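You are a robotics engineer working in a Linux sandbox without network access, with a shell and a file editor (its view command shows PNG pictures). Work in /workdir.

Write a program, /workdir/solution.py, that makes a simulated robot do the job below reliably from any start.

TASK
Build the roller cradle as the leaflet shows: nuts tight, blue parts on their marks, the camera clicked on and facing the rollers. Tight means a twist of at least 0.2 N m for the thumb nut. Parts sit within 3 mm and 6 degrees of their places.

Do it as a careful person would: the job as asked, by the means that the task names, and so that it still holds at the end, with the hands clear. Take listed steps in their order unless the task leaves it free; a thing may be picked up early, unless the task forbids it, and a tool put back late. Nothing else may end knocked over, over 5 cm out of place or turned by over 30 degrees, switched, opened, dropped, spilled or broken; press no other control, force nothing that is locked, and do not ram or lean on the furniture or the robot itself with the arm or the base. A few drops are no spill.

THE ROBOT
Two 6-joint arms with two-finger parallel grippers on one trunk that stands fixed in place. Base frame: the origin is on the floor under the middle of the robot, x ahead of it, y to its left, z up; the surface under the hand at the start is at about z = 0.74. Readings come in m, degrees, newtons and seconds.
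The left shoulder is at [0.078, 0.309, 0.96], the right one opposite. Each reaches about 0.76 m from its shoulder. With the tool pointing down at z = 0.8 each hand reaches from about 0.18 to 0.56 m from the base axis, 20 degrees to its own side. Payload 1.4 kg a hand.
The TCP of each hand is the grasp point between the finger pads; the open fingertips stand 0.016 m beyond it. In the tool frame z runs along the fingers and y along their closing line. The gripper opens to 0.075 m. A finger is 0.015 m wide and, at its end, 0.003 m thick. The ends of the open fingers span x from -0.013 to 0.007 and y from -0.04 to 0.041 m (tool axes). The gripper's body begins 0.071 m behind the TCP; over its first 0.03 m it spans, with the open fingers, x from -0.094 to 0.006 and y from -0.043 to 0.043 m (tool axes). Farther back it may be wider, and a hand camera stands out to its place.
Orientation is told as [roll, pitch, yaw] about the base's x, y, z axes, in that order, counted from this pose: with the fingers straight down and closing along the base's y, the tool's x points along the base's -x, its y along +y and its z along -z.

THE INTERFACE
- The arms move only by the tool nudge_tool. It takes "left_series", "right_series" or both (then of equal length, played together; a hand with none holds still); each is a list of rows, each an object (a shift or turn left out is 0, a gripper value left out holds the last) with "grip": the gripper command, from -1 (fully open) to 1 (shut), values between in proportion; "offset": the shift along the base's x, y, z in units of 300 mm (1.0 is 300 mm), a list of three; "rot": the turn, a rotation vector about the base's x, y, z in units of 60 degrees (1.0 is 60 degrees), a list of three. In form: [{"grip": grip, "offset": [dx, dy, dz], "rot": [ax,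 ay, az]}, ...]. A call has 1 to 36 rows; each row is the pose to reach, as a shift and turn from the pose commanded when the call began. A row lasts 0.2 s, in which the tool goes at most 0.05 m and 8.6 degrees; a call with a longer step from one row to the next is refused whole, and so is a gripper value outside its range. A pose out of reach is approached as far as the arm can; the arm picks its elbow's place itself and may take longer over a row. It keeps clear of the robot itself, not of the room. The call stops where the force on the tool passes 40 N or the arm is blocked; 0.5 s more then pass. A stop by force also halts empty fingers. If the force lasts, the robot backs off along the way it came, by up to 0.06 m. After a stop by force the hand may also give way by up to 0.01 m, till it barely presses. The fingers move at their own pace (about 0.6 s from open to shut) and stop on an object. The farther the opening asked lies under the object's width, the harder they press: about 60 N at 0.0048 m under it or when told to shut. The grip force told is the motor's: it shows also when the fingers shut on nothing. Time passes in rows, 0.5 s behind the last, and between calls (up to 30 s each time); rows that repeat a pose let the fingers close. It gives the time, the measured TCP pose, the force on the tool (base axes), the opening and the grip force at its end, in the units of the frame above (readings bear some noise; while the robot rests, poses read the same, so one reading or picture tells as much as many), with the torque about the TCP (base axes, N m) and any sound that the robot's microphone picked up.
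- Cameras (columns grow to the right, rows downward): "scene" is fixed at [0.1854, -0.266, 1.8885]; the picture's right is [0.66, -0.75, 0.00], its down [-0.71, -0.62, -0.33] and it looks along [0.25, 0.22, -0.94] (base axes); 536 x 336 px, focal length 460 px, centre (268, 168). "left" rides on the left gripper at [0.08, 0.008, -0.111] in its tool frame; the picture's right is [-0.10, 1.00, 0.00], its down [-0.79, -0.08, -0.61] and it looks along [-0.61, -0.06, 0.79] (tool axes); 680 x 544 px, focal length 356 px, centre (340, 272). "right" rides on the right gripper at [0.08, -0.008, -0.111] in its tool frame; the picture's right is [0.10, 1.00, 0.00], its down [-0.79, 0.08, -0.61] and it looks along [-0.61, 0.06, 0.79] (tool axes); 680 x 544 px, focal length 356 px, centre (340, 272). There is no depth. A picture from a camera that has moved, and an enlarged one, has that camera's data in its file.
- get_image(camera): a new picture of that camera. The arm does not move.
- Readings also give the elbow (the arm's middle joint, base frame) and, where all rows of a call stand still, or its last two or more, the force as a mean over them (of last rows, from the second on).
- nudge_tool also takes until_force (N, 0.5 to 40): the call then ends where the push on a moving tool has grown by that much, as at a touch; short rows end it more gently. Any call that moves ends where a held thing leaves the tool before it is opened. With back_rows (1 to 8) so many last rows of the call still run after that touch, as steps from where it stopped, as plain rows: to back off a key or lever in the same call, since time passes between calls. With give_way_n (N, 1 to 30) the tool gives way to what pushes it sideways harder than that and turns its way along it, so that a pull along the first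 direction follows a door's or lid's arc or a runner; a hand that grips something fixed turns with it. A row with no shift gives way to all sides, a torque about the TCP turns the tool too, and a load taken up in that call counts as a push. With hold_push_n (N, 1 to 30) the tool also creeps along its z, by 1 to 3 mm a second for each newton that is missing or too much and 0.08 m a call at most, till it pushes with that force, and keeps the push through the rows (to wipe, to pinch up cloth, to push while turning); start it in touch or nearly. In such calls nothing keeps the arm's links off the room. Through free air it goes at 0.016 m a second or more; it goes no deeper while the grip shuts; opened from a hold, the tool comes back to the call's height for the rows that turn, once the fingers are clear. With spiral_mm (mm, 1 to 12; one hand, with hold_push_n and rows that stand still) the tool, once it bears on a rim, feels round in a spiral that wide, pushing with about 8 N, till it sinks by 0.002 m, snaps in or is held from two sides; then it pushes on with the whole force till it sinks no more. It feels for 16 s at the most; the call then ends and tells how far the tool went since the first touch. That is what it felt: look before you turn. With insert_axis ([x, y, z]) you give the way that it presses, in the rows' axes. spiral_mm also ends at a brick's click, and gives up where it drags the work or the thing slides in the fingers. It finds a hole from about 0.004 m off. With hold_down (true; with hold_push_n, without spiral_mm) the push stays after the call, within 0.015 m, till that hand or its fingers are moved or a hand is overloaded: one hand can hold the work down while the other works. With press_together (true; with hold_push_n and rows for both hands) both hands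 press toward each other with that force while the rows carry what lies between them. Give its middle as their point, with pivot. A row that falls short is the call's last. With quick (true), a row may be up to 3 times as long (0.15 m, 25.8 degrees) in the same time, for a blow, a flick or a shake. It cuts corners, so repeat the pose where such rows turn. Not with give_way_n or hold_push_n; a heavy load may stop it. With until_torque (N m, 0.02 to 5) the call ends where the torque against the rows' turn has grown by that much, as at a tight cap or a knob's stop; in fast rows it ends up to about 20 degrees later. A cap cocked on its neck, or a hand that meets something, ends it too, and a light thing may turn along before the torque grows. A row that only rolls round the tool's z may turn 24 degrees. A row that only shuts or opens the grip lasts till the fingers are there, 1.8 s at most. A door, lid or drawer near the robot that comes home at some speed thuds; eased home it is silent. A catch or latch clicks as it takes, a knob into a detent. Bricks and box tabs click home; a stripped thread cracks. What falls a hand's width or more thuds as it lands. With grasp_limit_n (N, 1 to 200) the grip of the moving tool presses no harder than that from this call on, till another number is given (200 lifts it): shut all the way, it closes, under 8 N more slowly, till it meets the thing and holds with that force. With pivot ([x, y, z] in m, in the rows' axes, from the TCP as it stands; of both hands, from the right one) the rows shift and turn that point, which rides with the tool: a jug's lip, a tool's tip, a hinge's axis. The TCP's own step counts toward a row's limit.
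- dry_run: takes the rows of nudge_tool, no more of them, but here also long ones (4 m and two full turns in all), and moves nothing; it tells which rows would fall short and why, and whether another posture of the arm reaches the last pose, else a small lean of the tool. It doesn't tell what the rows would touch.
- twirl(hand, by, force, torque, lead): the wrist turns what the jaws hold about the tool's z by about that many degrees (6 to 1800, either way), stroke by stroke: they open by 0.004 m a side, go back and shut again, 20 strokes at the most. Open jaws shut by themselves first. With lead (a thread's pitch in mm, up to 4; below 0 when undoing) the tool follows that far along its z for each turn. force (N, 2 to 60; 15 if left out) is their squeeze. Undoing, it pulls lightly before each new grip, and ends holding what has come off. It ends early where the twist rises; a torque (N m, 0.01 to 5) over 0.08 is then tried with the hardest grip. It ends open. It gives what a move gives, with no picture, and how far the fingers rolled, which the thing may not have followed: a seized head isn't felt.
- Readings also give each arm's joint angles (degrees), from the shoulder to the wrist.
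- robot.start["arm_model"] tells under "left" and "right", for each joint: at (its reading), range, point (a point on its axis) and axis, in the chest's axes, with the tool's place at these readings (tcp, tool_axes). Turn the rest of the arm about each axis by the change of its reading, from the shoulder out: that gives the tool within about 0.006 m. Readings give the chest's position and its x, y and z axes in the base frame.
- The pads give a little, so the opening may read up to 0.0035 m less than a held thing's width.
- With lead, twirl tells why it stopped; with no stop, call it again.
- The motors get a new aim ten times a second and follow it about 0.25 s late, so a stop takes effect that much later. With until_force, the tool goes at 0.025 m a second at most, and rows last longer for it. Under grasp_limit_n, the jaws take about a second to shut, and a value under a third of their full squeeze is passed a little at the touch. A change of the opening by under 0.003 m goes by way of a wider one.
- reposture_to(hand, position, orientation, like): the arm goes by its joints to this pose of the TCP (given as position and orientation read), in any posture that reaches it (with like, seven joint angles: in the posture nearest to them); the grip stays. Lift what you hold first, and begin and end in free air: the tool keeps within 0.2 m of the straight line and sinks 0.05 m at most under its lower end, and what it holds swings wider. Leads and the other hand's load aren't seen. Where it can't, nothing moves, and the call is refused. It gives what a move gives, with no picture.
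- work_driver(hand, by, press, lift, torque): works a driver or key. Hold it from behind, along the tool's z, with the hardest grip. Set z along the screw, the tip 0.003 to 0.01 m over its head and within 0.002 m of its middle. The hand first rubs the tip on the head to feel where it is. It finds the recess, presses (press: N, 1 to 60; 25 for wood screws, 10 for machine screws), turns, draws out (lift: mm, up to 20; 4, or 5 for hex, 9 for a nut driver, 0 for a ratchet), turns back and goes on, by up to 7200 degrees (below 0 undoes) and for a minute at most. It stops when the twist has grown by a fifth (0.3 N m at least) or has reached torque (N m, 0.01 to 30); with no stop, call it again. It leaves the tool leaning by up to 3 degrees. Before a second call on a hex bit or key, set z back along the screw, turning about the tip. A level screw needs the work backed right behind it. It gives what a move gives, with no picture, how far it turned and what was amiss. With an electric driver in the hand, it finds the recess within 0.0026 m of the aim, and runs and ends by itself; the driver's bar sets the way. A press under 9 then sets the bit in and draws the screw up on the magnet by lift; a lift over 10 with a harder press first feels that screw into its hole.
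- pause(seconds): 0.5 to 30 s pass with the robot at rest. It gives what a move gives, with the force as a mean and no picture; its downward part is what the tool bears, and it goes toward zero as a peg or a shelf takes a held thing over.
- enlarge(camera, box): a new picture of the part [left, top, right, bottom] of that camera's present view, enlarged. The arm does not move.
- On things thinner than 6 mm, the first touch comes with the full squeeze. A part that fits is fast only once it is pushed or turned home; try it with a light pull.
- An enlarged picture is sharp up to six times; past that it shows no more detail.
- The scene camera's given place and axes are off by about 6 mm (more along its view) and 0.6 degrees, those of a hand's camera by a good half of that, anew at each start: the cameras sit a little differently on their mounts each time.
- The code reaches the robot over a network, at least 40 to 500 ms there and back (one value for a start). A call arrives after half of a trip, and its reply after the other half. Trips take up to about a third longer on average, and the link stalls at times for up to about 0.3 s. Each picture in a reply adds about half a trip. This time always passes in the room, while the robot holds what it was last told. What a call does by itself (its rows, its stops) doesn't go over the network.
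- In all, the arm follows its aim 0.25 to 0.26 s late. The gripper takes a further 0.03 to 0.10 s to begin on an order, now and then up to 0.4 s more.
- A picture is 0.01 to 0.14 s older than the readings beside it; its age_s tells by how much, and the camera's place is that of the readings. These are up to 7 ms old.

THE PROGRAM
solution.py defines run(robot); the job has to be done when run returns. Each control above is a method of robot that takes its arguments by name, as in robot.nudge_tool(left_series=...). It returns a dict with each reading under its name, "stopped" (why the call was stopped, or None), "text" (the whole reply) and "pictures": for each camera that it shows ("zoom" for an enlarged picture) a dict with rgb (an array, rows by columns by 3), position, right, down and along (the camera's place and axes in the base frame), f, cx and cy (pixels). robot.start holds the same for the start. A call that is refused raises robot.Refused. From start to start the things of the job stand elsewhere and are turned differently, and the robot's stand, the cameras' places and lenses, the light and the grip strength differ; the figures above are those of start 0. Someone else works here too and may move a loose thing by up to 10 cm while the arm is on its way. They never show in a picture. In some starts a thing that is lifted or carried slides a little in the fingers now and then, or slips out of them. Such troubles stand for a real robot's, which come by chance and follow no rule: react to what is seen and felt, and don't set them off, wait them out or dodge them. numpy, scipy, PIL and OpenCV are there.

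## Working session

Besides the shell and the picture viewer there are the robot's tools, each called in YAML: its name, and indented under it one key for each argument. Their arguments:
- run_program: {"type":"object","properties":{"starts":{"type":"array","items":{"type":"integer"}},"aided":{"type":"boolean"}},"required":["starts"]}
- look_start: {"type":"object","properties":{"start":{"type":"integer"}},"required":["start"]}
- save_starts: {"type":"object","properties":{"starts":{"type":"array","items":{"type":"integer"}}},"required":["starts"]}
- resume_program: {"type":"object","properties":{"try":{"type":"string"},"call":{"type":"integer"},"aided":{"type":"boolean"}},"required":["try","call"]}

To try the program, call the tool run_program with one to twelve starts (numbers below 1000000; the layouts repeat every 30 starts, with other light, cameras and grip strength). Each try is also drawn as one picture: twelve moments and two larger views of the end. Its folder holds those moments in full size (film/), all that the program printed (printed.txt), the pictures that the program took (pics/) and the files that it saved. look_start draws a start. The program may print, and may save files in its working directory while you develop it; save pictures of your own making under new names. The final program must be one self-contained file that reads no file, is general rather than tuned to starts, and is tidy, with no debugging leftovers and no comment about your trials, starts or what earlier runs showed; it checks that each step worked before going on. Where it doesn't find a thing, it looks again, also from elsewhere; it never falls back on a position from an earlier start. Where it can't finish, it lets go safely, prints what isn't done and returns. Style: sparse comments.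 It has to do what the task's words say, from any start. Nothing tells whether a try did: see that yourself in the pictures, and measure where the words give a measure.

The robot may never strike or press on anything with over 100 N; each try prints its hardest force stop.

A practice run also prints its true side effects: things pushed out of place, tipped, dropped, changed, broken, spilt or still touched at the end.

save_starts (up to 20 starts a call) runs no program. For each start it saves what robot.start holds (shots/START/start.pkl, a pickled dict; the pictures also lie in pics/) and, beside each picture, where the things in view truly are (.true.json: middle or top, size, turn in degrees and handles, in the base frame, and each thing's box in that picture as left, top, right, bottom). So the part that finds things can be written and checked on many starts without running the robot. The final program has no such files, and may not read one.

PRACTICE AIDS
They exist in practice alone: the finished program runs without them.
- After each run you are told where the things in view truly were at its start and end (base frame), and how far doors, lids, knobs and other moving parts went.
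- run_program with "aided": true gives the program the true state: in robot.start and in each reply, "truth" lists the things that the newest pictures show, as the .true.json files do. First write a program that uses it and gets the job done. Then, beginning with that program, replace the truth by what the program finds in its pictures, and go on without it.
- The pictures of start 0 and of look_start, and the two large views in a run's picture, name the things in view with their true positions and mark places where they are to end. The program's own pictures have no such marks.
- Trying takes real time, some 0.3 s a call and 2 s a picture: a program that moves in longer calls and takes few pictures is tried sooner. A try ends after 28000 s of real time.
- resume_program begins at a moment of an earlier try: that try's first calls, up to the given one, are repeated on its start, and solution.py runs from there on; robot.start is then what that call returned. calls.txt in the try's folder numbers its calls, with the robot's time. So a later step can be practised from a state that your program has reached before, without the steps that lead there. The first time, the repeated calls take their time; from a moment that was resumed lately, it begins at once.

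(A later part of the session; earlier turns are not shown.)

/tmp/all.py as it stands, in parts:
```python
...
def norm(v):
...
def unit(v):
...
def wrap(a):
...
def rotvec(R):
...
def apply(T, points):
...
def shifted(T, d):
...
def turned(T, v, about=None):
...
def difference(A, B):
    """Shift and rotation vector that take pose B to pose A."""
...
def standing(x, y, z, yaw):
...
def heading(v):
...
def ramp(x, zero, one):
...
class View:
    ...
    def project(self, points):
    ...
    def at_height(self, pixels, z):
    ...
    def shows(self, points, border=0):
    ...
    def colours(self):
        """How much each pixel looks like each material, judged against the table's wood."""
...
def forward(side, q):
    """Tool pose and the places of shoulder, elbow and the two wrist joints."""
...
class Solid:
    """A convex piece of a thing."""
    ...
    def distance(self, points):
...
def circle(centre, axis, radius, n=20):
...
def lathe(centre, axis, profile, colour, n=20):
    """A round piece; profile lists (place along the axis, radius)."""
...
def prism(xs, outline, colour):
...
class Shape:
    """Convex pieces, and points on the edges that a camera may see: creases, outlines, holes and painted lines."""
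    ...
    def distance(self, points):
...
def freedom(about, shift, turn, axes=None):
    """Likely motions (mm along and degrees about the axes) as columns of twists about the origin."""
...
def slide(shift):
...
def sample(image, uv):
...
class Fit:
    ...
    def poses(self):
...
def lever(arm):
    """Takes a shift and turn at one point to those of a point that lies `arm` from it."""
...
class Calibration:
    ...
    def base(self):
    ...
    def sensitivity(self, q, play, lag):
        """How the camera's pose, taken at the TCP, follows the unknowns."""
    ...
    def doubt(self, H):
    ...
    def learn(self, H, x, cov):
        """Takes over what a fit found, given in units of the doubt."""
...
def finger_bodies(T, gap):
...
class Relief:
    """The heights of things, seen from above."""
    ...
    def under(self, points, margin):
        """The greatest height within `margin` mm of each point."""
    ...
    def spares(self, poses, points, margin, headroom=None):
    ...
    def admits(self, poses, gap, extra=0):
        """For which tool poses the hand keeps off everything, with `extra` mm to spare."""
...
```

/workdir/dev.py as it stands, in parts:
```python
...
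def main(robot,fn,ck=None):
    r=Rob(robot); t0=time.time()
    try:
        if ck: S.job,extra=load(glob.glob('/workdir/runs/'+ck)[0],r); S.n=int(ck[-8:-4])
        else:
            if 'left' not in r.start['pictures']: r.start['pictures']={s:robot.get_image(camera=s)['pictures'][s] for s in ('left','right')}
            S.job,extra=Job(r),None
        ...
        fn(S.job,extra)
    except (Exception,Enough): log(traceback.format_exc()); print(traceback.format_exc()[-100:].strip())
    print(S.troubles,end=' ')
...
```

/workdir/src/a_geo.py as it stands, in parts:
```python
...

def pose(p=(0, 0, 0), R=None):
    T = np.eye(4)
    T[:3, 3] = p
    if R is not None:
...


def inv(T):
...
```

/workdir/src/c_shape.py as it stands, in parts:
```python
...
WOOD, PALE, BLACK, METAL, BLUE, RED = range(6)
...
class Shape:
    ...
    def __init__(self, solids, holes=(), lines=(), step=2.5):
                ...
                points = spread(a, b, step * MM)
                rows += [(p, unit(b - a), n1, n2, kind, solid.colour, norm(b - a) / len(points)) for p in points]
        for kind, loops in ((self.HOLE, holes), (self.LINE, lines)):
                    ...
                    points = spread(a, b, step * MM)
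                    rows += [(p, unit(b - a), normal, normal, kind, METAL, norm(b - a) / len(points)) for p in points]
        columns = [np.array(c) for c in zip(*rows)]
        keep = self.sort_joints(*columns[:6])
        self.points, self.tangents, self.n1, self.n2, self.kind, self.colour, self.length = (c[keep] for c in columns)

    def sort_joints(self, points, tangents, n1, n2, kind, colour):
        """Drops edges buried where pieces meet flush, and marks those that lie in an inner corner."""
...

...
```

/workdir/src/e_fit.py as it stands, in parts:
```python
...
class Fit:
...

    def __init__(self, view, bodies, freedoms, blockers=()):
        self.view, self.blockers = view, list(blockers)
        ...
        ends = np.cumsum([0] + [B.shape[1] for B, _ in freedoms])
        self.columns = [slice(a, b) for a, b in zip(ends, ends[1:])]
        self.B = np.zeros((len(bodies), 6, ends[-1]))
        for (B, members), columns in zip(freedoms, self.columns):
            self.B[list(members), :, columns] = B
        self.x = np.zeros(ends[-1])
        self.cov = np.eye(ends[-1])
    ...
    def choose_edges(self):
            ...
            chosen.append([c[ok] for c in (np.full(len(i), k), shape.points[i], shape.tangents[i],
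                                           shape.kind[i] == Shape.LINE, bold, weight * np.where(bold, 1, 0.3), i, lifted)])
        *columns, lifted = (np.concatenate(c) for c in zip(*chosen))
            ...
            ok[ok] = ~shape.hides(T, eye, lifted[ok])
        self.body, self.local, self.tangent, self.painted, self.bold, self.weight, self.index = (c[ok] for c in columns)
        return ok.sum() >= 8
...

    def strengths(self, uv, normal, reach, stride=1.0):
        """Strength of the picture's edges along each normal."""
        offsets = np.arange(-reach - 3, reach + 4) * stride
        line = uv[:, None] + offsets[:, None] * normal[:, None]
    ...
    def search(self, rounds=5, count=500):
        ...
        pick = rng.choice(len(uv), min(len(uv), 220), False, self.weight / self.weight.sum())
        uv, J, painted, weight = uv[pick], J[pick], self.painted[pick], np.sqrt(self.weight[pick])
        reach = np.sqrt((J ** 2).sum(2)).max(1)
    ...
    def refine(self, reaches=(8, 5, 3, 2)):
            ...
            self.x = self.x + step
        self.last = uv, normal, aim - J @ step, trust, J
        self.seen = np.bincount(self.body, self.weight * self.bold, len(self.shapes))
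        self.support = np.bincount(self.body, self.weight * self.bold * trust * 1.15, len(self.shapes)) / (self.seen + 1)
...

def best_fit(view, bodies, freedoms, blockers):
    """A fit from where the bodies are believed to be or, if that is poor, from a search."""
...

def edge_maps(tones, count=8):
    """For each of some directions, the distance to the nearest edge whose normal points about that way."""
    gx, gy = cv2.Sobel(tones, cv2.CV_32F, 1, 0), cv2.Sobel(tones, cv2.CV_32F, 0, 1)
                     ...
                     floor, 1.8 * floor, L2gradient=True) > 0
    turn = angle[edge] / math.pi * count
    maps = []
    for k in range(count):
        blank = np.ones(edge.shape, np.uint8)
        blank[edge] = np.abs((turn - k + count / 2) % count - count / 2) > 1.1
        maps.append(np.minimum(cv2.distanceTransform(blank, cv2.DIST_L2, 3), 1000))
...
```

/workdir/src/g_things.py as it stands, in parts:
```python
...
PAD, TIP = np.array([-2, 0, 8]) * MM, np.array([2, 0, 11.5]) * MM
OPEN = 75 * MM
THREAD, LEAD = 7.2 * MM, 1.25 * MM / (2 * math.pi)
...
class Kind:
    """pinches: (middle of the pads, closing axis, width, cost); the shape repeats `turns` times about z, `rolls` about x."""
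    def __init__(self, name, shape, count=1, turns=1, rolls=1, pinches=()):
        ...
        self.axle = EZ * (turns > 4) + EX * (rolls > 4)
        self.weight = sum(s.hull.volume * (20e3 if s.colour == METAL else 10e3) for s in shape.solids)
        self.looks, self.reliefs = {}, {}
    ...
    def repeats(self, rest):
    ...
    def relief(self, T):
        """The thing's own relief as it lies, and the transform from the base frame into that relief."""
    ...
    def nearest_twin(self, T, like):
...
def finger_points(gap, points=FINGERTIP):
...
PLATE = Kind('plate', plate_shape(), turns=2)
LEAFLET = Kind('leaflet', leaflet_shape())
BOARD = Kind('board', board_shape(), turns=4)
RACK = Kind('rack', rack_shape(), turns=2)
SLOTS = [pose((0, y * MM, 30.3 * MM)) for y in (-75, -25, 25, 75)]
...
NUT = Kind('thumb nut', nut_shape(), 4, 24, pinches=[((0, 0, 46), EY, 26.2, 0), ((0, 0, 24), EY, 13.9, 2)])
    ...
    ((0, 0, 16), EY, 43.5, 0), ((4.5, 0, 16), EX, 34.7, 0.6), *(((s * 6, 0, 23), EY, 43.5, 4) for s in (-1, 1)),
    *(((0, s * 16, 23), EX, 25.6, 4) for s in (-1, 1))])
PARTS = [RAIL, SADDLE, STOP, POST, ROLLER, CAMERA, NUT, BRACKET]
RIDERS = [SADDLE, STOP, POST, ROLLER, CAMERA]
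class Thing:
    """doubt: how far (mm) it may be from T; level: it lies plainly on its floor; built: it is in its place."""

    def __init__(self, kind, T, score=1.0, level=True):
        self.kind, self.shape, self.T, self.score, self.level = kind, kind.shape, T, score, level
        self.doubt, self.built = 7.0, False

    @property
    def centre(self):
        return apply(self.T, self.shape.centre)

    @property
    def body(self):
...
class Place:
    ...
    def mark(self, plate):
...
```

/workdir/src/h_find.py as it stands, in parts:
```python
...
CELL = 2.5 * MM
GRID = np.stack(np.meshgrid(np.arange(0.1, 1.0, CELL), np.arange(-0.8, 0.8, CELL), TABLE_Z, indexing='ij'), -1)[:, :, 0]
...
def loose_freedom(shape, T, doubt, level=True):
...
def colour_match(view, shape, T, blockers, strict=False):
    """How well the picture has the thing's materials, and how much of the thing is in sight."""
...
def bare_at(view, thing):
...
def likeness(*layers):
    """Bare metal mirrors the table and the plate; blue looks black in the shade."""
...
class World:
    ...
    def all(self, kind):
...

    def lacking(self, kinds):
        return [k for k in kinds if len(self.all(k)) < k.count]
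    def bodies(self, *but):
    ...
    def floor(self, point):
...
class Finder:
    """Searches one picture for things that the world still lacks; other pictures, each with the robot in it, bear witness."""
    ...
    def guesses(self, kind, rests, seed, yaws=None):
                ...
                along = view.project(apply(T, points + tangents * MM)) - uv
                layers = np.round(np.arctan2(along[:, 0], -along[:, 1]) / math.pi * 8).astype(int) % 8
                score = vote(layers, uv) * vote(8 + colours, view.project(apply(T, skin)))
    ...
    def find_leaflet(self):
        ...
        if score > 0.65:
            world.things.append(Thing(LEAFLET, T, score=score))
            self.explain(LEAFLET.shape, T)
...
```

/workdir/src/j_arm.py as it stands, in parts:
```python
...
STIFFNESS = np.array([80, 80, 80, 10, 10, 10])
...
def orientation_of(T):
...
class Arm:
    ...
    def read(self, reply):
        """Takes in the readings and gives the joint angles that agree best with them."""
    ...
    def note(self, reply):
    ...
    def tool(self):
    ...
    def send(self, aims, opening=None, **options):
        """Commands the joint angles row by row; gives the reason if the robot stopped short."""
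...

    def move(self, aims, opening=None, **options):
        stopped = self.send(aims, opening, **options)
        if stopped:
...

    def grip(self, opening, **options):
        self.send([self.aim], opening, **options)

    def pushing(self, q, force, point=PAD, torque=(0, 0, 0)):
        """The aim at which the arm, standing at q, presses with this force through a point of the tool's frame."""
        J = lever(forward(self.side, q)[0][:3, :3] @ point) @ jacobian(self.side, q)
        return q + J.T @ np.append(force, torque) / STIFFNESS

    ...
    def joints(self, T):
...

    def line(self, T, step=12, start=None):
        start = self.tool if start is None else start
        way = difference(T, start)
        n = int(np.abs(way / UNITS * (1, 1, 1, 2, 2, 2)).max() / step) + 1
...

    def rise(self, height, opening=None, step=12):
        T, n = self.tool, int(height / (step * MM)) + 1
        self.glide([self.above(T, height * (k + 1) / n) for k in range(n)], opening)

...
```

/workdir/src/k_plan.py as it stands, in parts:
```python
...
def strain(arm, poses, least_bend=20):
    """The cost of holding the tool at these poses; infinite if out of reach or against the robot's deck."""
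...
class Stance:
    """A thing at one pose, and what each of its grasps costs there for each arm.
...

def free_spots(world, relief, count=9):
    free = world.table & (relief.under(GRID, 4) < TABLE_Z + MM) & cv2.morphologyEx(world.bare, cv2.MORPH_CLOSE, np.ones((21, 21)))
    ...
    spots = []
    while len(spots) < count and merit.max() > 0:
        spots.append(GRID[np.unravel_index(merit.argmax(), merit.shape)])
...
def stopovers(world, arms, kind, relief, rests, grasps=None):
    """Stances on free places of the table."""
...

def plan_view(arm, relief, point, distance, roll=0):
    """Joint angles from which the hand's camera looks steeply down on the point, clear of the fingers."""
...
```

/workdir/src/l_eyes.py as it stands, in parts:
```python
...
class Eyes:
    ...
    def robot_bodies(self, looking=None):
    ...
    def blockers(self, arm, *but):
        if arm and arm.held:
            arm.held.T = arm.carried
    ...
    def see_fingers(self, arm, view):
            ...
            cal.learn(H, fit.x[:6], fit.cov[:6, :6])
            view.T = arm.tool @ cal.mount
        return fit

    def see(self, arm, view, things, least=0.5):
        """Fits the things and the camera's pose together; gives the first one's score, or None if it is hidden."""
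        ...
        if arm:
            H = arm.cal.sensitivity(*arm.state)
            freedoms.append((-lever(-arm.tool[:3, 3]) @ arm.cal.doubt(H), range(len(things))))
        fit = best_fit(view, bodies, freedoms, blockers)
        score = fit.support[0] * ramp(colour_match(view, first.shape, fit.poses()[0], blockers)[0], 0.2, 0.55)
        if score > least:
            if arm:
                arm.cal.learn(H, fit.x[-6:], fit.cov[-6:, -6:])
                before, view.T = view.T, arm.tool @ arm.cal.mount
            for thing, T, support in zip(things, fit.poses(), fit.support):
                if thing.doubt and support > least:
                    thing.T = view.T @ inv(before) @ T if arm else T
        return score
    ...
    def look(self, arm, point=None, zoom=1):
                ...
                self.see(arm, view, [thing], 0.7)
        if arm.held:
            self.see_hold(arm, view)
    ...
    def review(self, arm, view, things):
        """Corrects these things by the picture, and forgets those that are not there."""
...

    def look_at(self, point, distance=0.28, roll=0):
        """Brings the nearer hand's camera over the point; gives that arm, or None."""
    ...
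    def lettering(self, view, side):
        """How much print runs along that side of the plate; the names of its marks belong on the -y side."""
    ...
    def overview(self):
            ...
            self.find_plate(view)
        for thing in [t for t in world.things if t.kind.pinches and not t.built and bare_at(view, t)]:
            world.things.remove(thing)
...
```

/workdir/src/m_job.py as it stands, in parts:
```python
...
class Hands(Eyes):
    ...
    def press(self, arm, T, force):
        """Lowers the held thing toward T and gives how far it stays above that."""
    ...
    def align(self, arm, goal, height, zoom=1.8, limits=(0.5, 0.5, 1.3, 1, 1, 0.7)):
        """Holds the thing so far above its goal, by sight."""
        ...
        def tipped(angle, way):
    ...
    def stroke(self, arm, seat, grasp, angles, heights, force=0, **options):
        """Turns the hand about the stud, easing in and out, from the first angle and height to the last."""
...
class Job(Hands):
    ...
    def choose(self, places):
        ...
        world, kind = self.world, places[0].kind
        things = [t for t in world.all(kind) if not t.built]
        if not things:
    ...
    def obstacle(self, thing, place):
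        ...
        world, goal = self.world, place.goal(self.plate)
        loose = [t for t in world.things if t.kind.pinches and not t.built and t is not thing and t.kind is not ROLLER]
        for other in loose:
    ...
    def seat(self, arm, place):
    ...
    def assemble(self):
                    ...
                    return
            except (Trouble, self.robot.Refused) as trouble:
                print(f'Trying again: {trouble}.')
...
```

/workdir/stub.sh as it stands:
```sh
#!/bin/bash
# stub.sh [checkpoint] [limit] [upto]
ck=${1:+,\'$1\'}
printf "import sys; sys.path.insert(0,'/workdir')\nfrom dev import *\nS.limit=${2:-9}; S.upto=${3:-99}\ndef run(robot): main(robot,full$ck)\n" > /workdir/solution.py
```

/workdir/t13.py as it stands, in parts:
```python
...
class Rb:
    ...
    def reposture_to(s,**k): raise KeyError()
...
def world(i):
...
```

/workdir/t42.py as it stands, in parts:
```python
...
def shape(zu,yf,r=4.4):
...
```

```bash
cd /workdir; cp -r src /tmp/src_0900; ./edit <<'E'
sub('src/a_geo.py','def pose(p=(0, 0, 0), R=None)','def pose(p, R=None)')
sub('src/c_shape.py','kind, solid.colour, norm','kind, norm','kind, METAL, norm','kind, norm',
'''        columns = [np.array(c) for c in zip(*rows)]
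        keep = self.sort_joints(*columns[:6])
        self.points, self.tangents, self.n1, self.n2, self.kind, self.colour, self.length = (c[keep] for c in columns)
''','''        columns = points, tangents, n1, _, kind, _ = [np.array(c) for c in zip(*rows)]
        keep = self.sort_joints(points, tangents, n1, kind)
        self.points, self.tangents, self.n1, self.n2, self.kind, self.length = (c[keep] for c in columns)
''','def sort_joints(self, points, tangents, n1, n2, kind, colour)','def sort_joints(self, points, tangents, n1, kind)')
sub('src/e_fit.py','freedoms, blockers=()):','freedoms, blockers):',
'''        self.columns = [slice(a, b) for a, b in zip(ends, ends[1:])]
''','','''        for (B, members), columns in zip(freedoms, self.columns):
            self.B[list(members), :, columns] = B
''','''        for (B, members), first, end in zip(freedoms, ends, ends[1:]):
            self.B[list(members), :, first:end] = B
''','0.3), i, lifted)])','0.3), lifted)])','self.weight, self.index = ','self.weight = ',
'reach, stride=1.0):','reach):','reach + 4) * stride','reach + 4)',
'uv, J, painted, weight = uv[pick], J[pick], self.painted[pick], ','uv, J, weight = uv[pick], J[pick], ',
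'''        self.last = uv, normal, aim - J @ step, trust, J
''','','''def edge_maps(tones, count=8):
    """For each of some directions''','''def edge_maps(tones):
    """For each of eight directions''','math.pi * count','math.pi * 8','for k in range(count):\n        blank','for k in range(8):\n        blank','(turn - k + count / 2) % count - count / 2','(turn - k + 4) % 8 - 4')
sub('src/g_things.py','''score=1.0, level=True):
        self.kind, self.shape, self.T, self.score, self.level = kind, kind.shape, T, score, level
        self.doubt, self.built = 7.0, False
''','''score=1.0):
        self.kind, self.shape, self.T, self.score = kind, kind.shape, T, score
        self.doubt, self.level, self.built = 7.0, True, False
''')
sub('src/h_find.py','Thing(LEAFLET, T, score=score)','Thing(LEAFLET, T)')
sub('src/k_plan.py','def free_spots(world, relief, count=9)','def free_spots(world, relief)','len(spots) < count','len(spots) < 9','distance, roll=0):','distance, roll):')
sub('src/j_arm.py','point=PAD, torque=(0, 0, 0)):','point=PAD):','J.T @ np.append(force, torque) / STIFFNESS','force @ J[:3] / STIFFNESS',
'''    def line(self, T, step=12, start=None):
        start = self.tool if start is None else start
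''','''    def line(self, T, step):
        start = self.tool
''','def rise(self, height, opening=None, step=12)','def rise(self, height, step=12)','for k in range(n)], opening)','for k in range(n)])',
'''    def grip(self, opening, **options):
        self.send([self.aim], opening, **options)''','''    def grip(self, opening):
        self.send([self.aim], opening)''','''    def move(self, aims, opening=None, **options):
        stopped = self.send(aims, opening, **options)''','''    def move(self, aims, opening=None):
        stopped = self.send(aims, opening)''')
sub('src/l_eyes.py','if arm and arm.held:','if arm.held:','''            view.T = arm.tool @ cal.mount
        return fit
''','''            view.T = arm.tool @ cal.mount
''','''        if arm:
            H = arm.cal.sensitivity(*arm.state)
            freedoms.append((-lever(-arm.tool[:3, 3]) @ arm.cal.doubt(H), range(len(things))))
''','''        H = arm.cal.sensitivity(*arm.state)
        freedoms.append((-lever(-arm.tool[:3, 3]) @ arm.cal.doubt(H), range(len(things))))
''','''            if arm:
                arm.cal.learn(H, fit.x[-6:], fit.cov[-6:, -6:])
                before, view.T = view.T, arm.tool @ arm.cal.mount
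''','''            arm.cal.learn(H, fit.x[-6:], fit.cov[-6:, -6:])
            before, view.T = view.T, arm.tool @ arm.cal.mount
''','inv(before) @ T if arm else T','inv(before) @ T','def look_at(self, point, distance=0.28, roll=0)','def look_at(self, point, distance, roll=0)')
sub('src/m_job.py','''            except (Trouble, self.robot.Refused) as trouble:''','''            except (Trouble, self.robot.Refused, ValueError, cv2.error) as trouble:''')
E
python3 lint.py; grep -n "\.grip(.*=\|\.move(.*=" src/*.py; awk 'length>130{print FILENAME":"FNR": "$0}' src/*.py
```

```text
always given plan_carry place
always given plan_carry goal
always given send opening
unused ['run']
longest [133, 134, 134, 136, 136, 136, 137, 138, 138, 138, 139, 143] over120 66
src/g_things.py:112: FULL_RACK = Kind('rack', Shape(RACK.shape.solids + [lathe(T[:3, 3] / MM, 0, [(-7, 18), (7, 18)], RED) for T in SLOTS], step=4), turns=2)
src/g_things.py:120:     ((0, 0, 38), EX, 25, 0), ((0, 0, 46), EX, 25, 2), ((0, 0, 11), EY, 36, 2), ((0, 28, 40), EX, 25, 4), ((10.5, 0, 42), EY, 70, 5)])
src/g_things.py:168:         offset = (apply(T, thing.shape.centre) - thing.shape.centre) * (self.kind.colour != BLUE, 1, 0.25 if self.kind is NUT else 1)
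src/h_find.py:31:     found = likeness(sample(view.colours[..., :3], view.project(points[seen])), sample(view.colours[..., 3:], view.project(points[seen])))
src/h_find.py:46:     colours[..., METAL] = np.maximum(colours[..., METAL], 0.75 * (1 - colours[..., BLUE] - colours[..., RED]) - 0.3 * colours[..., BLACK])
src/h_find.py:100:             (t.shape.distance(apply(inv(t.T), skin)) < -2 * MM).mean() > 0.1 or t.shape is shape and norm(t.centre - centre) < 0.012
src/i_body.py:6:                             box((68, 101), (-23, 23), (-137, -105), BLACK), box((-16, 68), (-10, 10), (-128, -117), BLACK)], step=50)
src/j_arm.py:126:         """The motors' clockwise torque about an upright axis through the point; a joint counts the less, the more friction it has."""
src/k_plan.py:17:     cost = 2 * ramp(room, 12 * DEG, 3 * DEG) + 14 * ramp(q[:, 2], 58 * DEG, 20 * DEG) ** 2 + 2 * ramp(np.abs(q[:, 4]), 45 * DEG, 80 * DEG)
src/k_plan.py:85:     merit[(room < 0.04) | (GRID[..., 0] > 0.56) | (np.abs(GRID[..., 1]) > 0.52) | (cv2.erode(world.table, np.ones((45, 45))) == 0)] = -1
src/k_plan.py:165:             plans.append((min(b - a, 43) * 10 - 2 * abs(lean) - 30 * arm.parked, arm, grasp, starts[b - 1], (b - a - 1) * 5 * DEG))
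src/l_eyes.py:161:                 if (self.see(arm, view, [self.plate]) or 0) > 0.5 and self.lettering(view, 1) > 3 * self.lettering(view, -1) + 0.01:
src/l_eyes.py:199:         world.unchecked = cv2.erode(np.where(view.shows(GRID), sample(known * (1 - view.colours[..., WOOD]), view.project(GRID)), 1), None)
src/m_job.py:37:         self.review(arm, view, [t for t in world.things if t.kind.pinches and not t.built and 0 < norm(t.centre - thing.centre) < 0.15])
src/m_job.py:161:                 self.press(arm, shifted(tipped(angle, way), EZ * (top - depth * MM) - side * back * MM), side * push - EZ * angle / 5)
src/m_job.py:235:             seated = self.stroke(arm, seat, grasp, (0, span), (height, max(height - span * LEAD, 0)), **pace) or height < span * LEAD
src/m_job.py:275:         return next((t for t in self.world.all(place.kind) if not t.built and norm((t.T - place.goal(self.plate))[:3, 3]) < 0.011), None)
src/m_job.py:286:         costs = np.array([[min((s + t).min(), min(s.min(), 20) + min(t.min(), 20) + 2 * REGRASP) for s in sources] for t in targets])
src/m_job.py:353:         return place.kind.colour == BLUE and abs((inv(place.mark(self.plate)) @ place.thing.T)[0, 3]) > min(1.3 + 0.2 * place.slides, 2.5) * MM
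```

```bash
cd /workdir; awk 'length>120 && length<=130{print substr(FILENAME,5,1)":"FNR":"$0}' src/*.py
```

```text
a:1:"""Builds the roller cradle: finds the parts by their shapes, plans the grasps and seats each part by sight and touch."""
c:44:        keep = order[np.unique(np.hstack([points // step, np.round(normals * 0.7)])[order], axis=0, return_index=True)[1]]
d:36:    legs = [prism((-half, half), [(s * 18, 0), (s * 11.7, 0), (s * 10.45, 1.3), (s * 10.45, 19.5), (s * 18, 19.5)], BLUE)
d:84:    return Shape([Solid([(x, y, z) for y in (-212, 212) for x, z in ((0, 0), (4, 0), (149, 258), (152, 256))], METAL)], step=10)
e:136:            place = np.arange(-reach, reach + 1) + 0.5 * (right - left) / np.maximum(2 * mid - left - right, 1e-6) * peak
e:148:        self.support = np.bincount(self.body, self.weight * self.bold * trust * 1.15, len(self.shapes)) / (self.seen + 1)
g:14:    """pinches: (middle of the pads, closing axis, width, cost); the shape repeats `turns` times about z, `rolls` about x."""
g:19:        self.twins = np.array([turned(standing(0, 0, 0, 2 * math.pi * i / turns), EX * 2 * math.pi * k / rolls, shape.centre)
g:43:            if all((self.twins[:, :3, :3] @ down @ -T[2, :3]).max() < (0.98 if self.axle.any() else 0.87) for T in found):
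g:114:    ((0, -17.95, 27), EY, 4.1, 0), ((0, -17.95, 24), EX, 50, 0.6), ((0, -17.95, 33), EX, 50, 2), ((0, -17.95, 13), EX, 50, 4),
g:163:        return base.kind.nearest_twin(base.thing.T, base.mark(plate)) @ self.local if base and base.thing else self.mark(plate)
g:169:        return norm(offset) < (4.5 if self.base or thing.built else 3) * MM and norm(difference(T, np.eye(4))[3:]) < 20 * DEG
h:12:    index = np.clip(np.round((np.asarray(points)[..., :2] - GRID[0, 0, :2]) / CELL), 0, np.array(GRID.shape[:2]) - 1).astype(int)
h:19:    return freedom(apply(T, shape.centre), np.array([doubt, doubt, upright[0]]), np.array([upright[1], upright[1], turn]))
h:95:        return (touching @ circle((0, 0, 0), 2, 1).T).max(0, initial=-1).min() > -6 * MM and points[:, 2].min() > TABLE_Z - 6 * MM
h:110:            self.table = cv2.fillConvexPoly(np.zeros_like(self.bare), cv2.convexHull(cv2.findNonZero(wide.astype(np.uint8))), 1)
h:121:    """Searches one picture for things that the world still lacks; other pictures, each with the robot in it, bear witness."""
h:165:            for yaw in np.arange(0, 360 / kind.repeats(rest) - 1, 10 if reach < 0.15 else 6) * DEG if yaws is None else yaws:
h:181:            T = shifted(T, self.view.at_height(self.view.project(middle), middle[2] - low + world.floor(middle)) - middle)
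i:64:        for points, margin, headroom in ((finger_points(gap), 1 + extra, 1.5 + max(extra - 5, 0)), (HAND_POINTS, 7 + extra, None),
i:65:                                         (finger_points(gap, FINGER_ROOT), 3 + extra, None), (WRIST_POINTS, 48 + extra, None)):
j:45:        return q + np.linalg.solve(J.T @ J + np.eye(6) * 2 / DEG ** 2, J.T @ (difference(T, forward(side, q)[0]) / UNITS))
j:58:            self.note(self.robot.reposture_to(hand=self.side, position=T[:3, 3].tolist(), orientation=orientation_of(T)))
j:102:            rows = [{'offset': (d[:3] / 0.3).tolist(), 'rot': (d[3:] / (60 * DEG)).tolist(), 'grip': 1 - 2 * self.opening / OPEN}
j:188:            steps = np.linalg.solve(Js.transpose(0, 2, 1) @ Js + np.eye(6) / (3 * DEG) ** 2, (miss @ Js)[..., None])[..., 0]
k:21:    ok[near] = ~((DECK.distance(hand) < 0.01) | (np.linalg.norm((hand - ARM_BASE[arm.side])[..., :2], axis=-1) < 0.07)).any(1)
k:43:        cost = (np.array([np.max([strain(arm, pose(EZ * h) @ poses, 26 if lift else 20) for h in {0, lift}], 0) for arm in arms])
k:53:                i = i[relief.admits(poses[i], gap, extra) & relief.spares(poses[i], finger_points(width), 1, 1.5 + 0.4 * extra)]
k:82:    free = world.table & (relief.under(GRID, 4) < TABLE_Z + MM) & cv2.morphologyEx(world.bare, cv2.MORPH_CLOSE, np.ones((21, 21)))
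k:113:    stance = Stance(arms, place.kind, goal, relief, place.entries[0] + 0.008, sweep=5 * (place.kind is NUT), grasps=grasps)
k:121:    T = turned(T, unit(np.cross(up, EZ)) * np.interp(up[2], (-0.7, 0, 1), (45, 18, 0)) * DEG, apply(T, thing.shape.centre))
k:138:    stops = stopovers(world, arms, kind, relief, rests) if best.cost > source.costs.min() + target.costs.min() + regrasp else []
k:161:        starts = np.array([standing(*seat[:3, 3], heading(ARM_BASE[arm.side] - seat[:3, 3]) + a * DEG) for a in range(0, 360, 5)])
k:163:        ok = (np.maximum(strain(arm, poses), strain(arm, pose(EZ * 0.012) @ poses)) < 1.2) & relief.admits(poses, 0.04, 3)
k:174:    rubbing = np.abs(np.diff([arm.joints(turned(seat, -EZ * a) @ grasp) for a in angles], axis=0)) @ (STIFFNESS * FRICTION)
l:31:        tiles, counts = np.unique(view.project(GRID[16:310:7, 30:-50:9]).reshape(-1, 2) * k // size, axis=0, return_counts=True)
l:50:        return self.robot_bodies(arm) + [t.body for t in self.world.things if t not in but and t.kind not in (PLATE, BOARD)]
l:56:        fit = Fit(view, finger_bodies(tool, arm.gap), [(B, (0, 1)), (freedom(tool[:3, 3], 0.5, 0.3), (0, 1))], [(PALM, tool)])
l:67:        freedoms = [(loose_freedom(*body, t.doubt, t.level), [k]) for k, (t, body) in enumerate(zip(things, bodies)) if t.doubt]
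l:68:        freedoms += [(slide(self.plate.T[:3, 0] * 2.5), [k]) for k, t in enumerate(things) if t.built and t.kind in RIDERS]
l:112:            if norm(thing.centre - view.T[:3, 3]) < 0.42 and colour_match(view, *thing.body, self.blockers(arm, thing))[1] > 0.5:
l:150:            if not self.world.lacking(PARTS) and all(t.doubt <= 3 for t in self.world.things if norm(t.centre - point) < 0.05):
l:168:        band = apply(self.plate.T, np.array(list(itertools.product(range(-160, 160), side * np.arange(49, 59), [0]))) * MM)
l:208:            unseen = world.unchecked * likely * (0.3 + world.table) * (Relief(world.bodies()).under(GRID, 4) < PLATE_TOP + MM)
m:159:            self.align(arm, lambda: shifted(tipped(14, way), -side * 0.003), top + 0.004, 1, (0.8, 0.8, 1.5, 0.4, 1, 0.4))
m:285:        targets = [Stance(self.arms, kind, p.goal(self.plate), relief).costs for p in places if p.kind is kind][:len(things)]
m:288:        return things[min(itertools.permutations(range(len(things))), key=lambda p: sum(c[i] for c, i in zip(costs, p)))[0]]
```

```bash
cd /workdir; cat > /tmp/wrap.txt <<'E'
@a:1
"""Builds the roller cradle: finds the parts by their shapes, plans the grasps and seats each by sight and touch."""
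@c:44
        cells = np.hstack([points // step, np.round(normals * 0.7)])
        keep = order[np.unique(cells[order], axis=0, return_index=True)[1]]
@d:36
    leg = np.array([(18, 0), (11.7, 0), (10.45, 1.3), (10.45, 19.5), (18, 19.5)])
@d:37
    legs = [prism((-half, half), leg * (s, 1), BLUE) for s in (-1, 1)]
@d:84
    section = (0, 0), (4, 0), (149, 258), (152, 256)
    return Shape([Solid([(x, y, z) for y in (-212, 212) for x, z in section], METAL)], step=10)
@e:136
            between = 0.5 * (right - left) / np.maximum(2 * mid - left - right, 1e-6)
            place = np.arange(-reach, reach + 1) + between * peak
@e:148
        found = np.bincount(self.body, self.weight * self.bold * trust, len(self.shapes))
        self.support = 1.15 * found / (self.seen + 1)
@g:14
    """A sort of thing; its shape repeats `turns` times about z and `rolls` times about x.

    pinches: (middle of the pads, closing axis, width, cost).
    """
@g:19
        self.twins = np.array([turned(standing(0, 0, 0, math.tau * i / turns), EX * math.tau * k / rolls, shape.centre)
@g:41
        found, alike = list(self.rests), 0.98 if self.axle.any() else 0.87
@g:43
            if all((self.twins[:, :3, :3] @ down @ -T[2, :3]).max() < alike for T in found):
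@g:112
WHEELS = [lathe(T[:3, 3] / MM, 0, [(-7, 18), (7, 18)], RED) for T in SLOTS]
FULL_RACK = Kind('rack', Shape(RACK.shape.solids + WHEELS, step=4), turns=2)
@g:114
    ((0, -17.95, 27), EY, 4.1, 0), *(((0, -17.95, z), EX, 50, cost) for z, cost in ((24, 0.6), (33, 2), (13, 4))),
@g:120
    ((0, 0, 38), EX, 25, 0), ((0, 0, 46), EX, 25, 2), ((0, 0, 11), EY, 36, 2), ((0, 28, 40), EX, 25, 4),
    ((10.5, 0, 42), EY, 70, 5)])
@g:163
        if base and base.thing:
            return base.kind.nearest_twin(base.thing.T, base.mark(plate)) @ self.local
        return self.mark(plate)
@g:168
        weights = self.kind.colour != BLUE, 1, 0.25 if self.kind is NUT else 1
        offset = norm((apply(T, thing.shape.centre) - thing.shape.centre) * weights)
@g:169
        return offset < (4.5 if self.base or thing.built else 3) * MM and norm(rotvec(T)) < 20 * DEG
@h:12
    index = np.round((np.asarray(points)[..., :2] - GRID[0, 0, :2]) / CELL)
    index = np.clip(index, 0, np.array(GRID.shape[:2]) - 1).astype(int)
@h:18
    rise, tilt = (0.7, 0.4) if level else (min(doubt, 5), min(turn, 6))
@h:19
    return freedom(apply(T, shape.centre), np.array([doubt, doubt, rise]), np.array([tilt, tilt, turn]))
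@h:31
    pixels = view.project(points[seen])
    found = likeness(sample(view.colours[..., :3], pixels), sample(view.colours[..., 3:], pixels))
@h:46
    mirrored = 0.75 * (1 - colours[..., BLUE] - colours[..., RED]) - 0.3 * colours[..., BLACK]
    colours[..., METAL] = np.maximum(colours[..., METAL], mirrored)
@h:95
        amid = (touching @ circle((0, 0, 0), 2, 1).T).max(0, initial=-1).min() > -6 * MM
        return amid and points[:, 2].min() > TABLE_Z - 6 * MM
@h:100
            (t.shape.distance(apply(inv(t.T), skin)) < -2 * MM).mean() > 0.1
            or t.shape is shape and norm(t.centre - centre) < 0.012
@h:110
            outline = cv2.convexHull(cv2.findNonZero(wide.astype(np.uint8)))
            self.table = cv2.fillConvexPoly(np.zeros_like(self.bare), outline, 1)
@h:121
    """Searches one picture for things that the world still lacks; witnesses: other (picture, robot's bodies)."""
@h:165
            all_round = np.arange(0, 360 / kind.repeats(rest) - 1, 10 if reach < 0.15 else 6) * DEG
            for yaw in all_round if yaws is None else yaws:
@h:181
            height = middle[2] - low + world.floor(middle)
            T = shifted(T, self.view.at_height(self.view.project(middle), height) - middle)
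@i:6
                            box((68, 101), (-23, 23), (-137, -105), BLACK),
                            box((-16, 68), (-10, 10), (-128, -117), BLACK)], step=50)
@i:64
        for points, margin, headroom in ((finger_points(gap), 1 + extra, 1.5 + max(extra - 5, 0)),
                                         (HAND_POINTS, 7 + extra, None),
@i:65
                                         (finger_points(gap, FINGER_ROOT), 3 + extra, None),
                                         (WRIST_POINTS, 48 + extra, None)):
@j:45
        error = difference(T, forward(side, q)[0]) / UNITS
        return q + np.linalg.solve(J.T @ J + np.eye(6) * 2 / DEG ** 2, J.T @ error)
@j:58
            self.note(self.robot.reposture_to(hand=self.side, position=T[:3, 3].tolist(),
                                              orientation=orientation_of(T)))
@j:102
            rows = [{'offset': (d[:3] / 0.3).tolist(), 'rot': (d[3:] / (60 * DEG)).tolist(),
@j:103
                     'grip': 1 - 2 * self.opening / OPEN} for d in steps]
@j:126
        """The motors' clockwise torque about an upright axis through the point; joints with friction count less."""
@j:188
            normal = Js.transpose(0, 2, 1) @ Js + np.eye(6) / (3 * DEG) ** 2
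            steps = np.linalg.solve(normal, (miss @ Js)[..., None])[..., 0]
@k:17
    cost = (2 * ramp(room, 12 * DEG, 3 * DEG) + 14 * ramp(q[:, 2], 58 * DEG, 20 * DEG) ** 2
            + 2 * ramp(np.abs(q[:, 4]), 45 * DEG, 80 * DEG))
@k:21
    from_base = np.linalg.norm((hand - ARM_BASE[arm.side])[..., :2], axis=-1)
    ok[near] = ~((DECK.distance(hand) < 0.01) | (from_base < 0.07)).any(1)
@k:43
        strains = [[strain(arm, pose(EZ * h) @ poses, 26 if lift else 20) for h in {0, lift}] for arm in arms]
        cost = (np.max(strains, axis=1)
@k:53
                i = i[relief.admits(poses[i], gap, extra)]
                i = i[relief.spares(poses[i], finger_points(width), 1, 1.5 + 0.4 * extra)]
@k:82
    bare = cv2.morphologyEx(world.bare, cv2.MORPH_CLOSE, np.ones((21, 21)))
    free = world.table & bare & (relief.under(GRID, 4) < TABLE_Z + MM)
@k:85
    merit[(room < 0.04) | (GRID[..., 0] > 0.56) | (np.abs(GRID[..., 1]) > 0.52)] = -1
    merit[cv2.erode(world.table, np.ones((45, 45))) == 0] = -1
@k:113
    sweep = 5 if place.kind is NUT else 0
    stance = Stance(arms, place.kind, goal, relief, place.entries[0] + 0.008, sweep=sweep, grasps=grasps)
@k:121
    tilt = np.interp(up[2], (-0.7, 0, 1), (45, 18, 0)) * DEG
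    T = turned(T, unit(np.cross(up, EZ)) * tilt, apply(T, thing.shape.centre))
@k:138
    worthwhile = best.cost > source.costs.min() + target.costs.min() + regrasp
    stops = stopovers(world, arms, kind, relief, rests) if worthwhile else []
@k:161
        inward = heading(ARM_BASE[arm.side] - seat[:3, 3])
        starts = np.array([standing(*seat[:3, 3], inward + a * DEG) for a in range(0, 360, 5)])
@k:163
        easy = np.maximum(strain(arm, poses), strain(arm, pose(EZ * 0.012) @ poses)) < 1.2
        ok = easy & relief.admits(poses, 0.04, 3)
@k:165
            merit = min(b - a, 43) * 10 - 2 * abs(lean) - 30 * arm.parked
            plans.append((merit, arm, grasp, starts[b - 1], (b - a - 1) * 5 * DEG))
@k:174
    path = [arm.joints(turned(seat, -EZ * a) @ grasp) for a in angles]
    rubbing = np.abs(np.diff(path, axis=0)) @ (STIFFNESS * FRICTION)
@l:31
        table = view.project(GRID[16:310:7, 30:-50:9]).reshape(-1, 2)
        tiles, counts = np.unique(table * k // size, axis=0, return_counts=True)
@l:50
        others = [t.body for t in self.world.things if t not in but and t.kind not in (PLATE, BOARD)]
        return self.robot_bodies(arm) + others
@l:56
        freedoms = [(B, (0, 1)), (freedom(tool[:3, 3], 0.5, 0.3), (0, 1))]
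        fit = Fit(view, finger_bodies(tool, arm.gap), freedoms, [(PALM, tool)])
@l:67
        freedoms = [(loose_freedom(*bodies[k], t.doubt, t.level), [k]) for k, t in enumerate(things) if t.doubt]
@l:68
        freedoms += [(slide(self.plate.T[:3, 0] * 2.5), [k])
                     for k, t in enumerate(things) if t.built and t.kind in RIDERS]
@l:112
            near = norm(thing.centre - view.T[:3, 3]) < 0.42
            if near and colour_match(view, *thing.body, self.blockers(arm, thing))[1] > 0.5:
@l:150
            rough = any(t.doubt > 3 for t in self.world.things if norm(t.centre - point) < 0.05)
            if not rough and not self.world.lacking(PARTS):
@l:161
                seen = (self.see(arm, view, [self.plate]) or 0) > 0.5
                if seen and self.lettering(view, 1) > 3 * self.lettering(view, -1) + 0.01:
@l:168
        band = np.array(list(itertools.product(range(-160, 160), side * np.arange(49, 59), [0])))
        band = apply(self.plate.T, band * MM)
@l:198
        strange = Finder(world, view, []).unexplained * (1 - view.colours[..., WOOD])
@l:199
        world.unchecked = cv2.erode(np.where(view.shows(GRID), sample(strange, view.project(GRID)), 1), None)
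@l:208
            low = Relief(world.bodies()).under(GRID, 4) < PLATE_TOP + MM
            unseen = world.unchecked * likely * (0.3 + world.table) * low
@m:37
        self.review(arm, view, [t for t in world.loose if 0 < norm(t.centre - thing.centre) < 0.15])
@m:159
            self.align(arm, lambda: shifted(tipped(14, way), -side * 0.003), top + 0.004,
                       zoom=1, limits=(0.8, 0.8, 1.5, 0.4, 1, 0.4))
@m:161
                T = shifted(tipped(angle, way), EZ * (top - depth * MM) - side * back * MM)
                self.press(arm, T, side * push - EZ * angle / 5)
@m:235
            stopped = self.stroke(arm, seat, grasp, (0, span), (height, max(height - span * LEAD, 0)), **pace)
            seated = stopped or height < span * LEAD
@m:275
        goal = place.goal(self.plate)
        return next((t for t in self.world.loose if t.kind is place.kind and norm((t.T - goal)[:3, 3]) < 0.011), None)
@m:285
        goals = [p.goal(self.plate) for p in places if p.kind is kind][:len(things)]
        targets = [Stance(self.arms, kind, goal, relief).costs for goal in goals]
@m:286
        costs = np.array([[min((s + t).min(), min(s.min(), 20) + min(t.min(), 20) + 2 * REGRASP) for s in sources]
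                          for t in targets])
@m:288
        order = min(itertools.permutations(range(len(things))), key=lambda p: sum(c[i] for c, i in zip(costs, p)))
        return things[order[0]]
@m:353
        offset = abs((inv(place.mark(self.plate)) @ place.thing.T)[0, 3])
        return place.kind.colour == BLUE and offset > min(1.3 + 0.2 * place.slides, 2.5) * MM
E
python3 - <<'E'
import glob,re
items=re.findall(r'^@(\w):(\d+)\n(.*?)(?=^@\w:|\Z)',open('/tmp/wrap.txt').read(),re.S|re.M)
for c,n,t in sorted(items,key=lambda x:-int(x[1])):
    f=glob.glob('/workdir/src/%s_*.py'%c)[0]; L=open(f).read().splitlines(True)
    if len(L[int(n)-1])<=121: print(c,n,L[int(n)-1].strip())
    L[int(n)-1]=t; open(f,'w').write(''.join(L))
E
./edit <<'E'
sub('src/h_find.py','''    def lacking(self''','''    @property
    def loose(self):
        return [t for t in self.things if t.kind in PARTS and not t.built]

    def lacking(self''')
sub('src/l_eyes.py','[t for t in world.things if t.kind.pinches and not t.built and bare_at(view, t)]','[t for t in world.loose if bare_at(view, t)]')
sub('src/m_job.py','[t for t in world.things if t.kind.pinches and not t.built and t is not thing and','[t for t in world.loose if t is not thing and','[t for t in world.all(kind) if not t.built]','[t for t in world.loose if t.kind is kind]')
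sub('src/g_things.py','EX, 25.6, 4) for s in (-1, 1))])','EX, 25.6, 4) for s in (-1, 1)), ((0, 0, 14.85), EZ, 29.7, 2)])')
E
python3 lint.py; awk 'length>120{print substr(FILENAME,5,1)":"FNR":"$0}' src/*.py; grep -n "pinches" src/[h-m]*.py | cut -c1-140; cd /tmp/w; python3 /workdir/t47.py 028_start172:900
```

```text
l 198 known = Finder(world, view, []).unexplained
j 103 for d in steps]
g 41 found = list(self.rests)
d 37 for s in (-1, 1)]
h 18 upright = (0.7, 0.4) if level else (min(doubt, 5), min(turn, 6))
always given plan_carry place
always given plan_carry goal
always given send opening
unused ['run']
longest [119, 120, 120, 120, 120, 120, 120, 120, 120, 120, 120, 120] over120 0
src/h_find.py:89:        floor = self.floor(centre) if kind.pinches else TABLE_Z
src/h_find.py:191:        if kind.pinches:
src/h_find.py:211:        if (not world.has_room(shape, T) or kind.pinches and REACH[cell_of(apply(T, shape.centre))] > 0.85
src/l_eyes.py:121:                elif score < 0.4 and thing.kind.pinches:
src/l_eyes.py:222:                if tried[-1].doubt > 3 and tried[-1].kind.pinches:
/workdir/runs/028_start172/ck0899.pkl
<end stop [456 252 790]> True [0.00 0.00 1.00] 0.98 src [0.0199 9.323 ]
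G(0)
```

```bash
cd /workdir; sed -i 's/kind\.pinches/kind in PARTS/' src/h_find.py src/l_eyes.py; sed -i 's/2 \* math\.pi/math.tau/g; s/(math\.tau)/math.tau/g' src/*.py; grep -n "math.tau" src/*.py | cut -c1-150; python3 lint.py | tail -1; sed -i "s/print(traceback.format_exc()\[-100:\].strip())/print(traceback.format_exc().strip().split('\\\\n')[-1][:100])/" dev.py; ./stub.sh "" 12; cp -r src /tmp/src_1000
```

```text
src/a_geo.py:28:    return (a + math.pi) % math.tau - math.pi
src/b_kin.py:50:    pitch = (np.arctan2(z[..., 0] * c + z[..., 1] * s, z[..., 2]) + 1) % math.tau - 1
src/c_shape.py:68:    a = (np.arange(n) + 0.5) * math.tau / n
src/g_things.py:7:THREAD, LEAD = 7.2 * MM, 1.25 * MM / math.tau
src/g_things.py:22:        self.twins = np.array([turned(standing(0, 0, 0, math.tau * i / turns), EX * math.tau * k / rolls, shape.centre)
src/m_job.py:239:            angle = (heading(seat[:, 0]) - heading((arm.tool @ inv(grasp))[:, 0]) + 1) % math.tau - 1
longest [119, 120, 120, 120, 120, 120, 120, 120, 120, 120, 120, 120] over120 0
```

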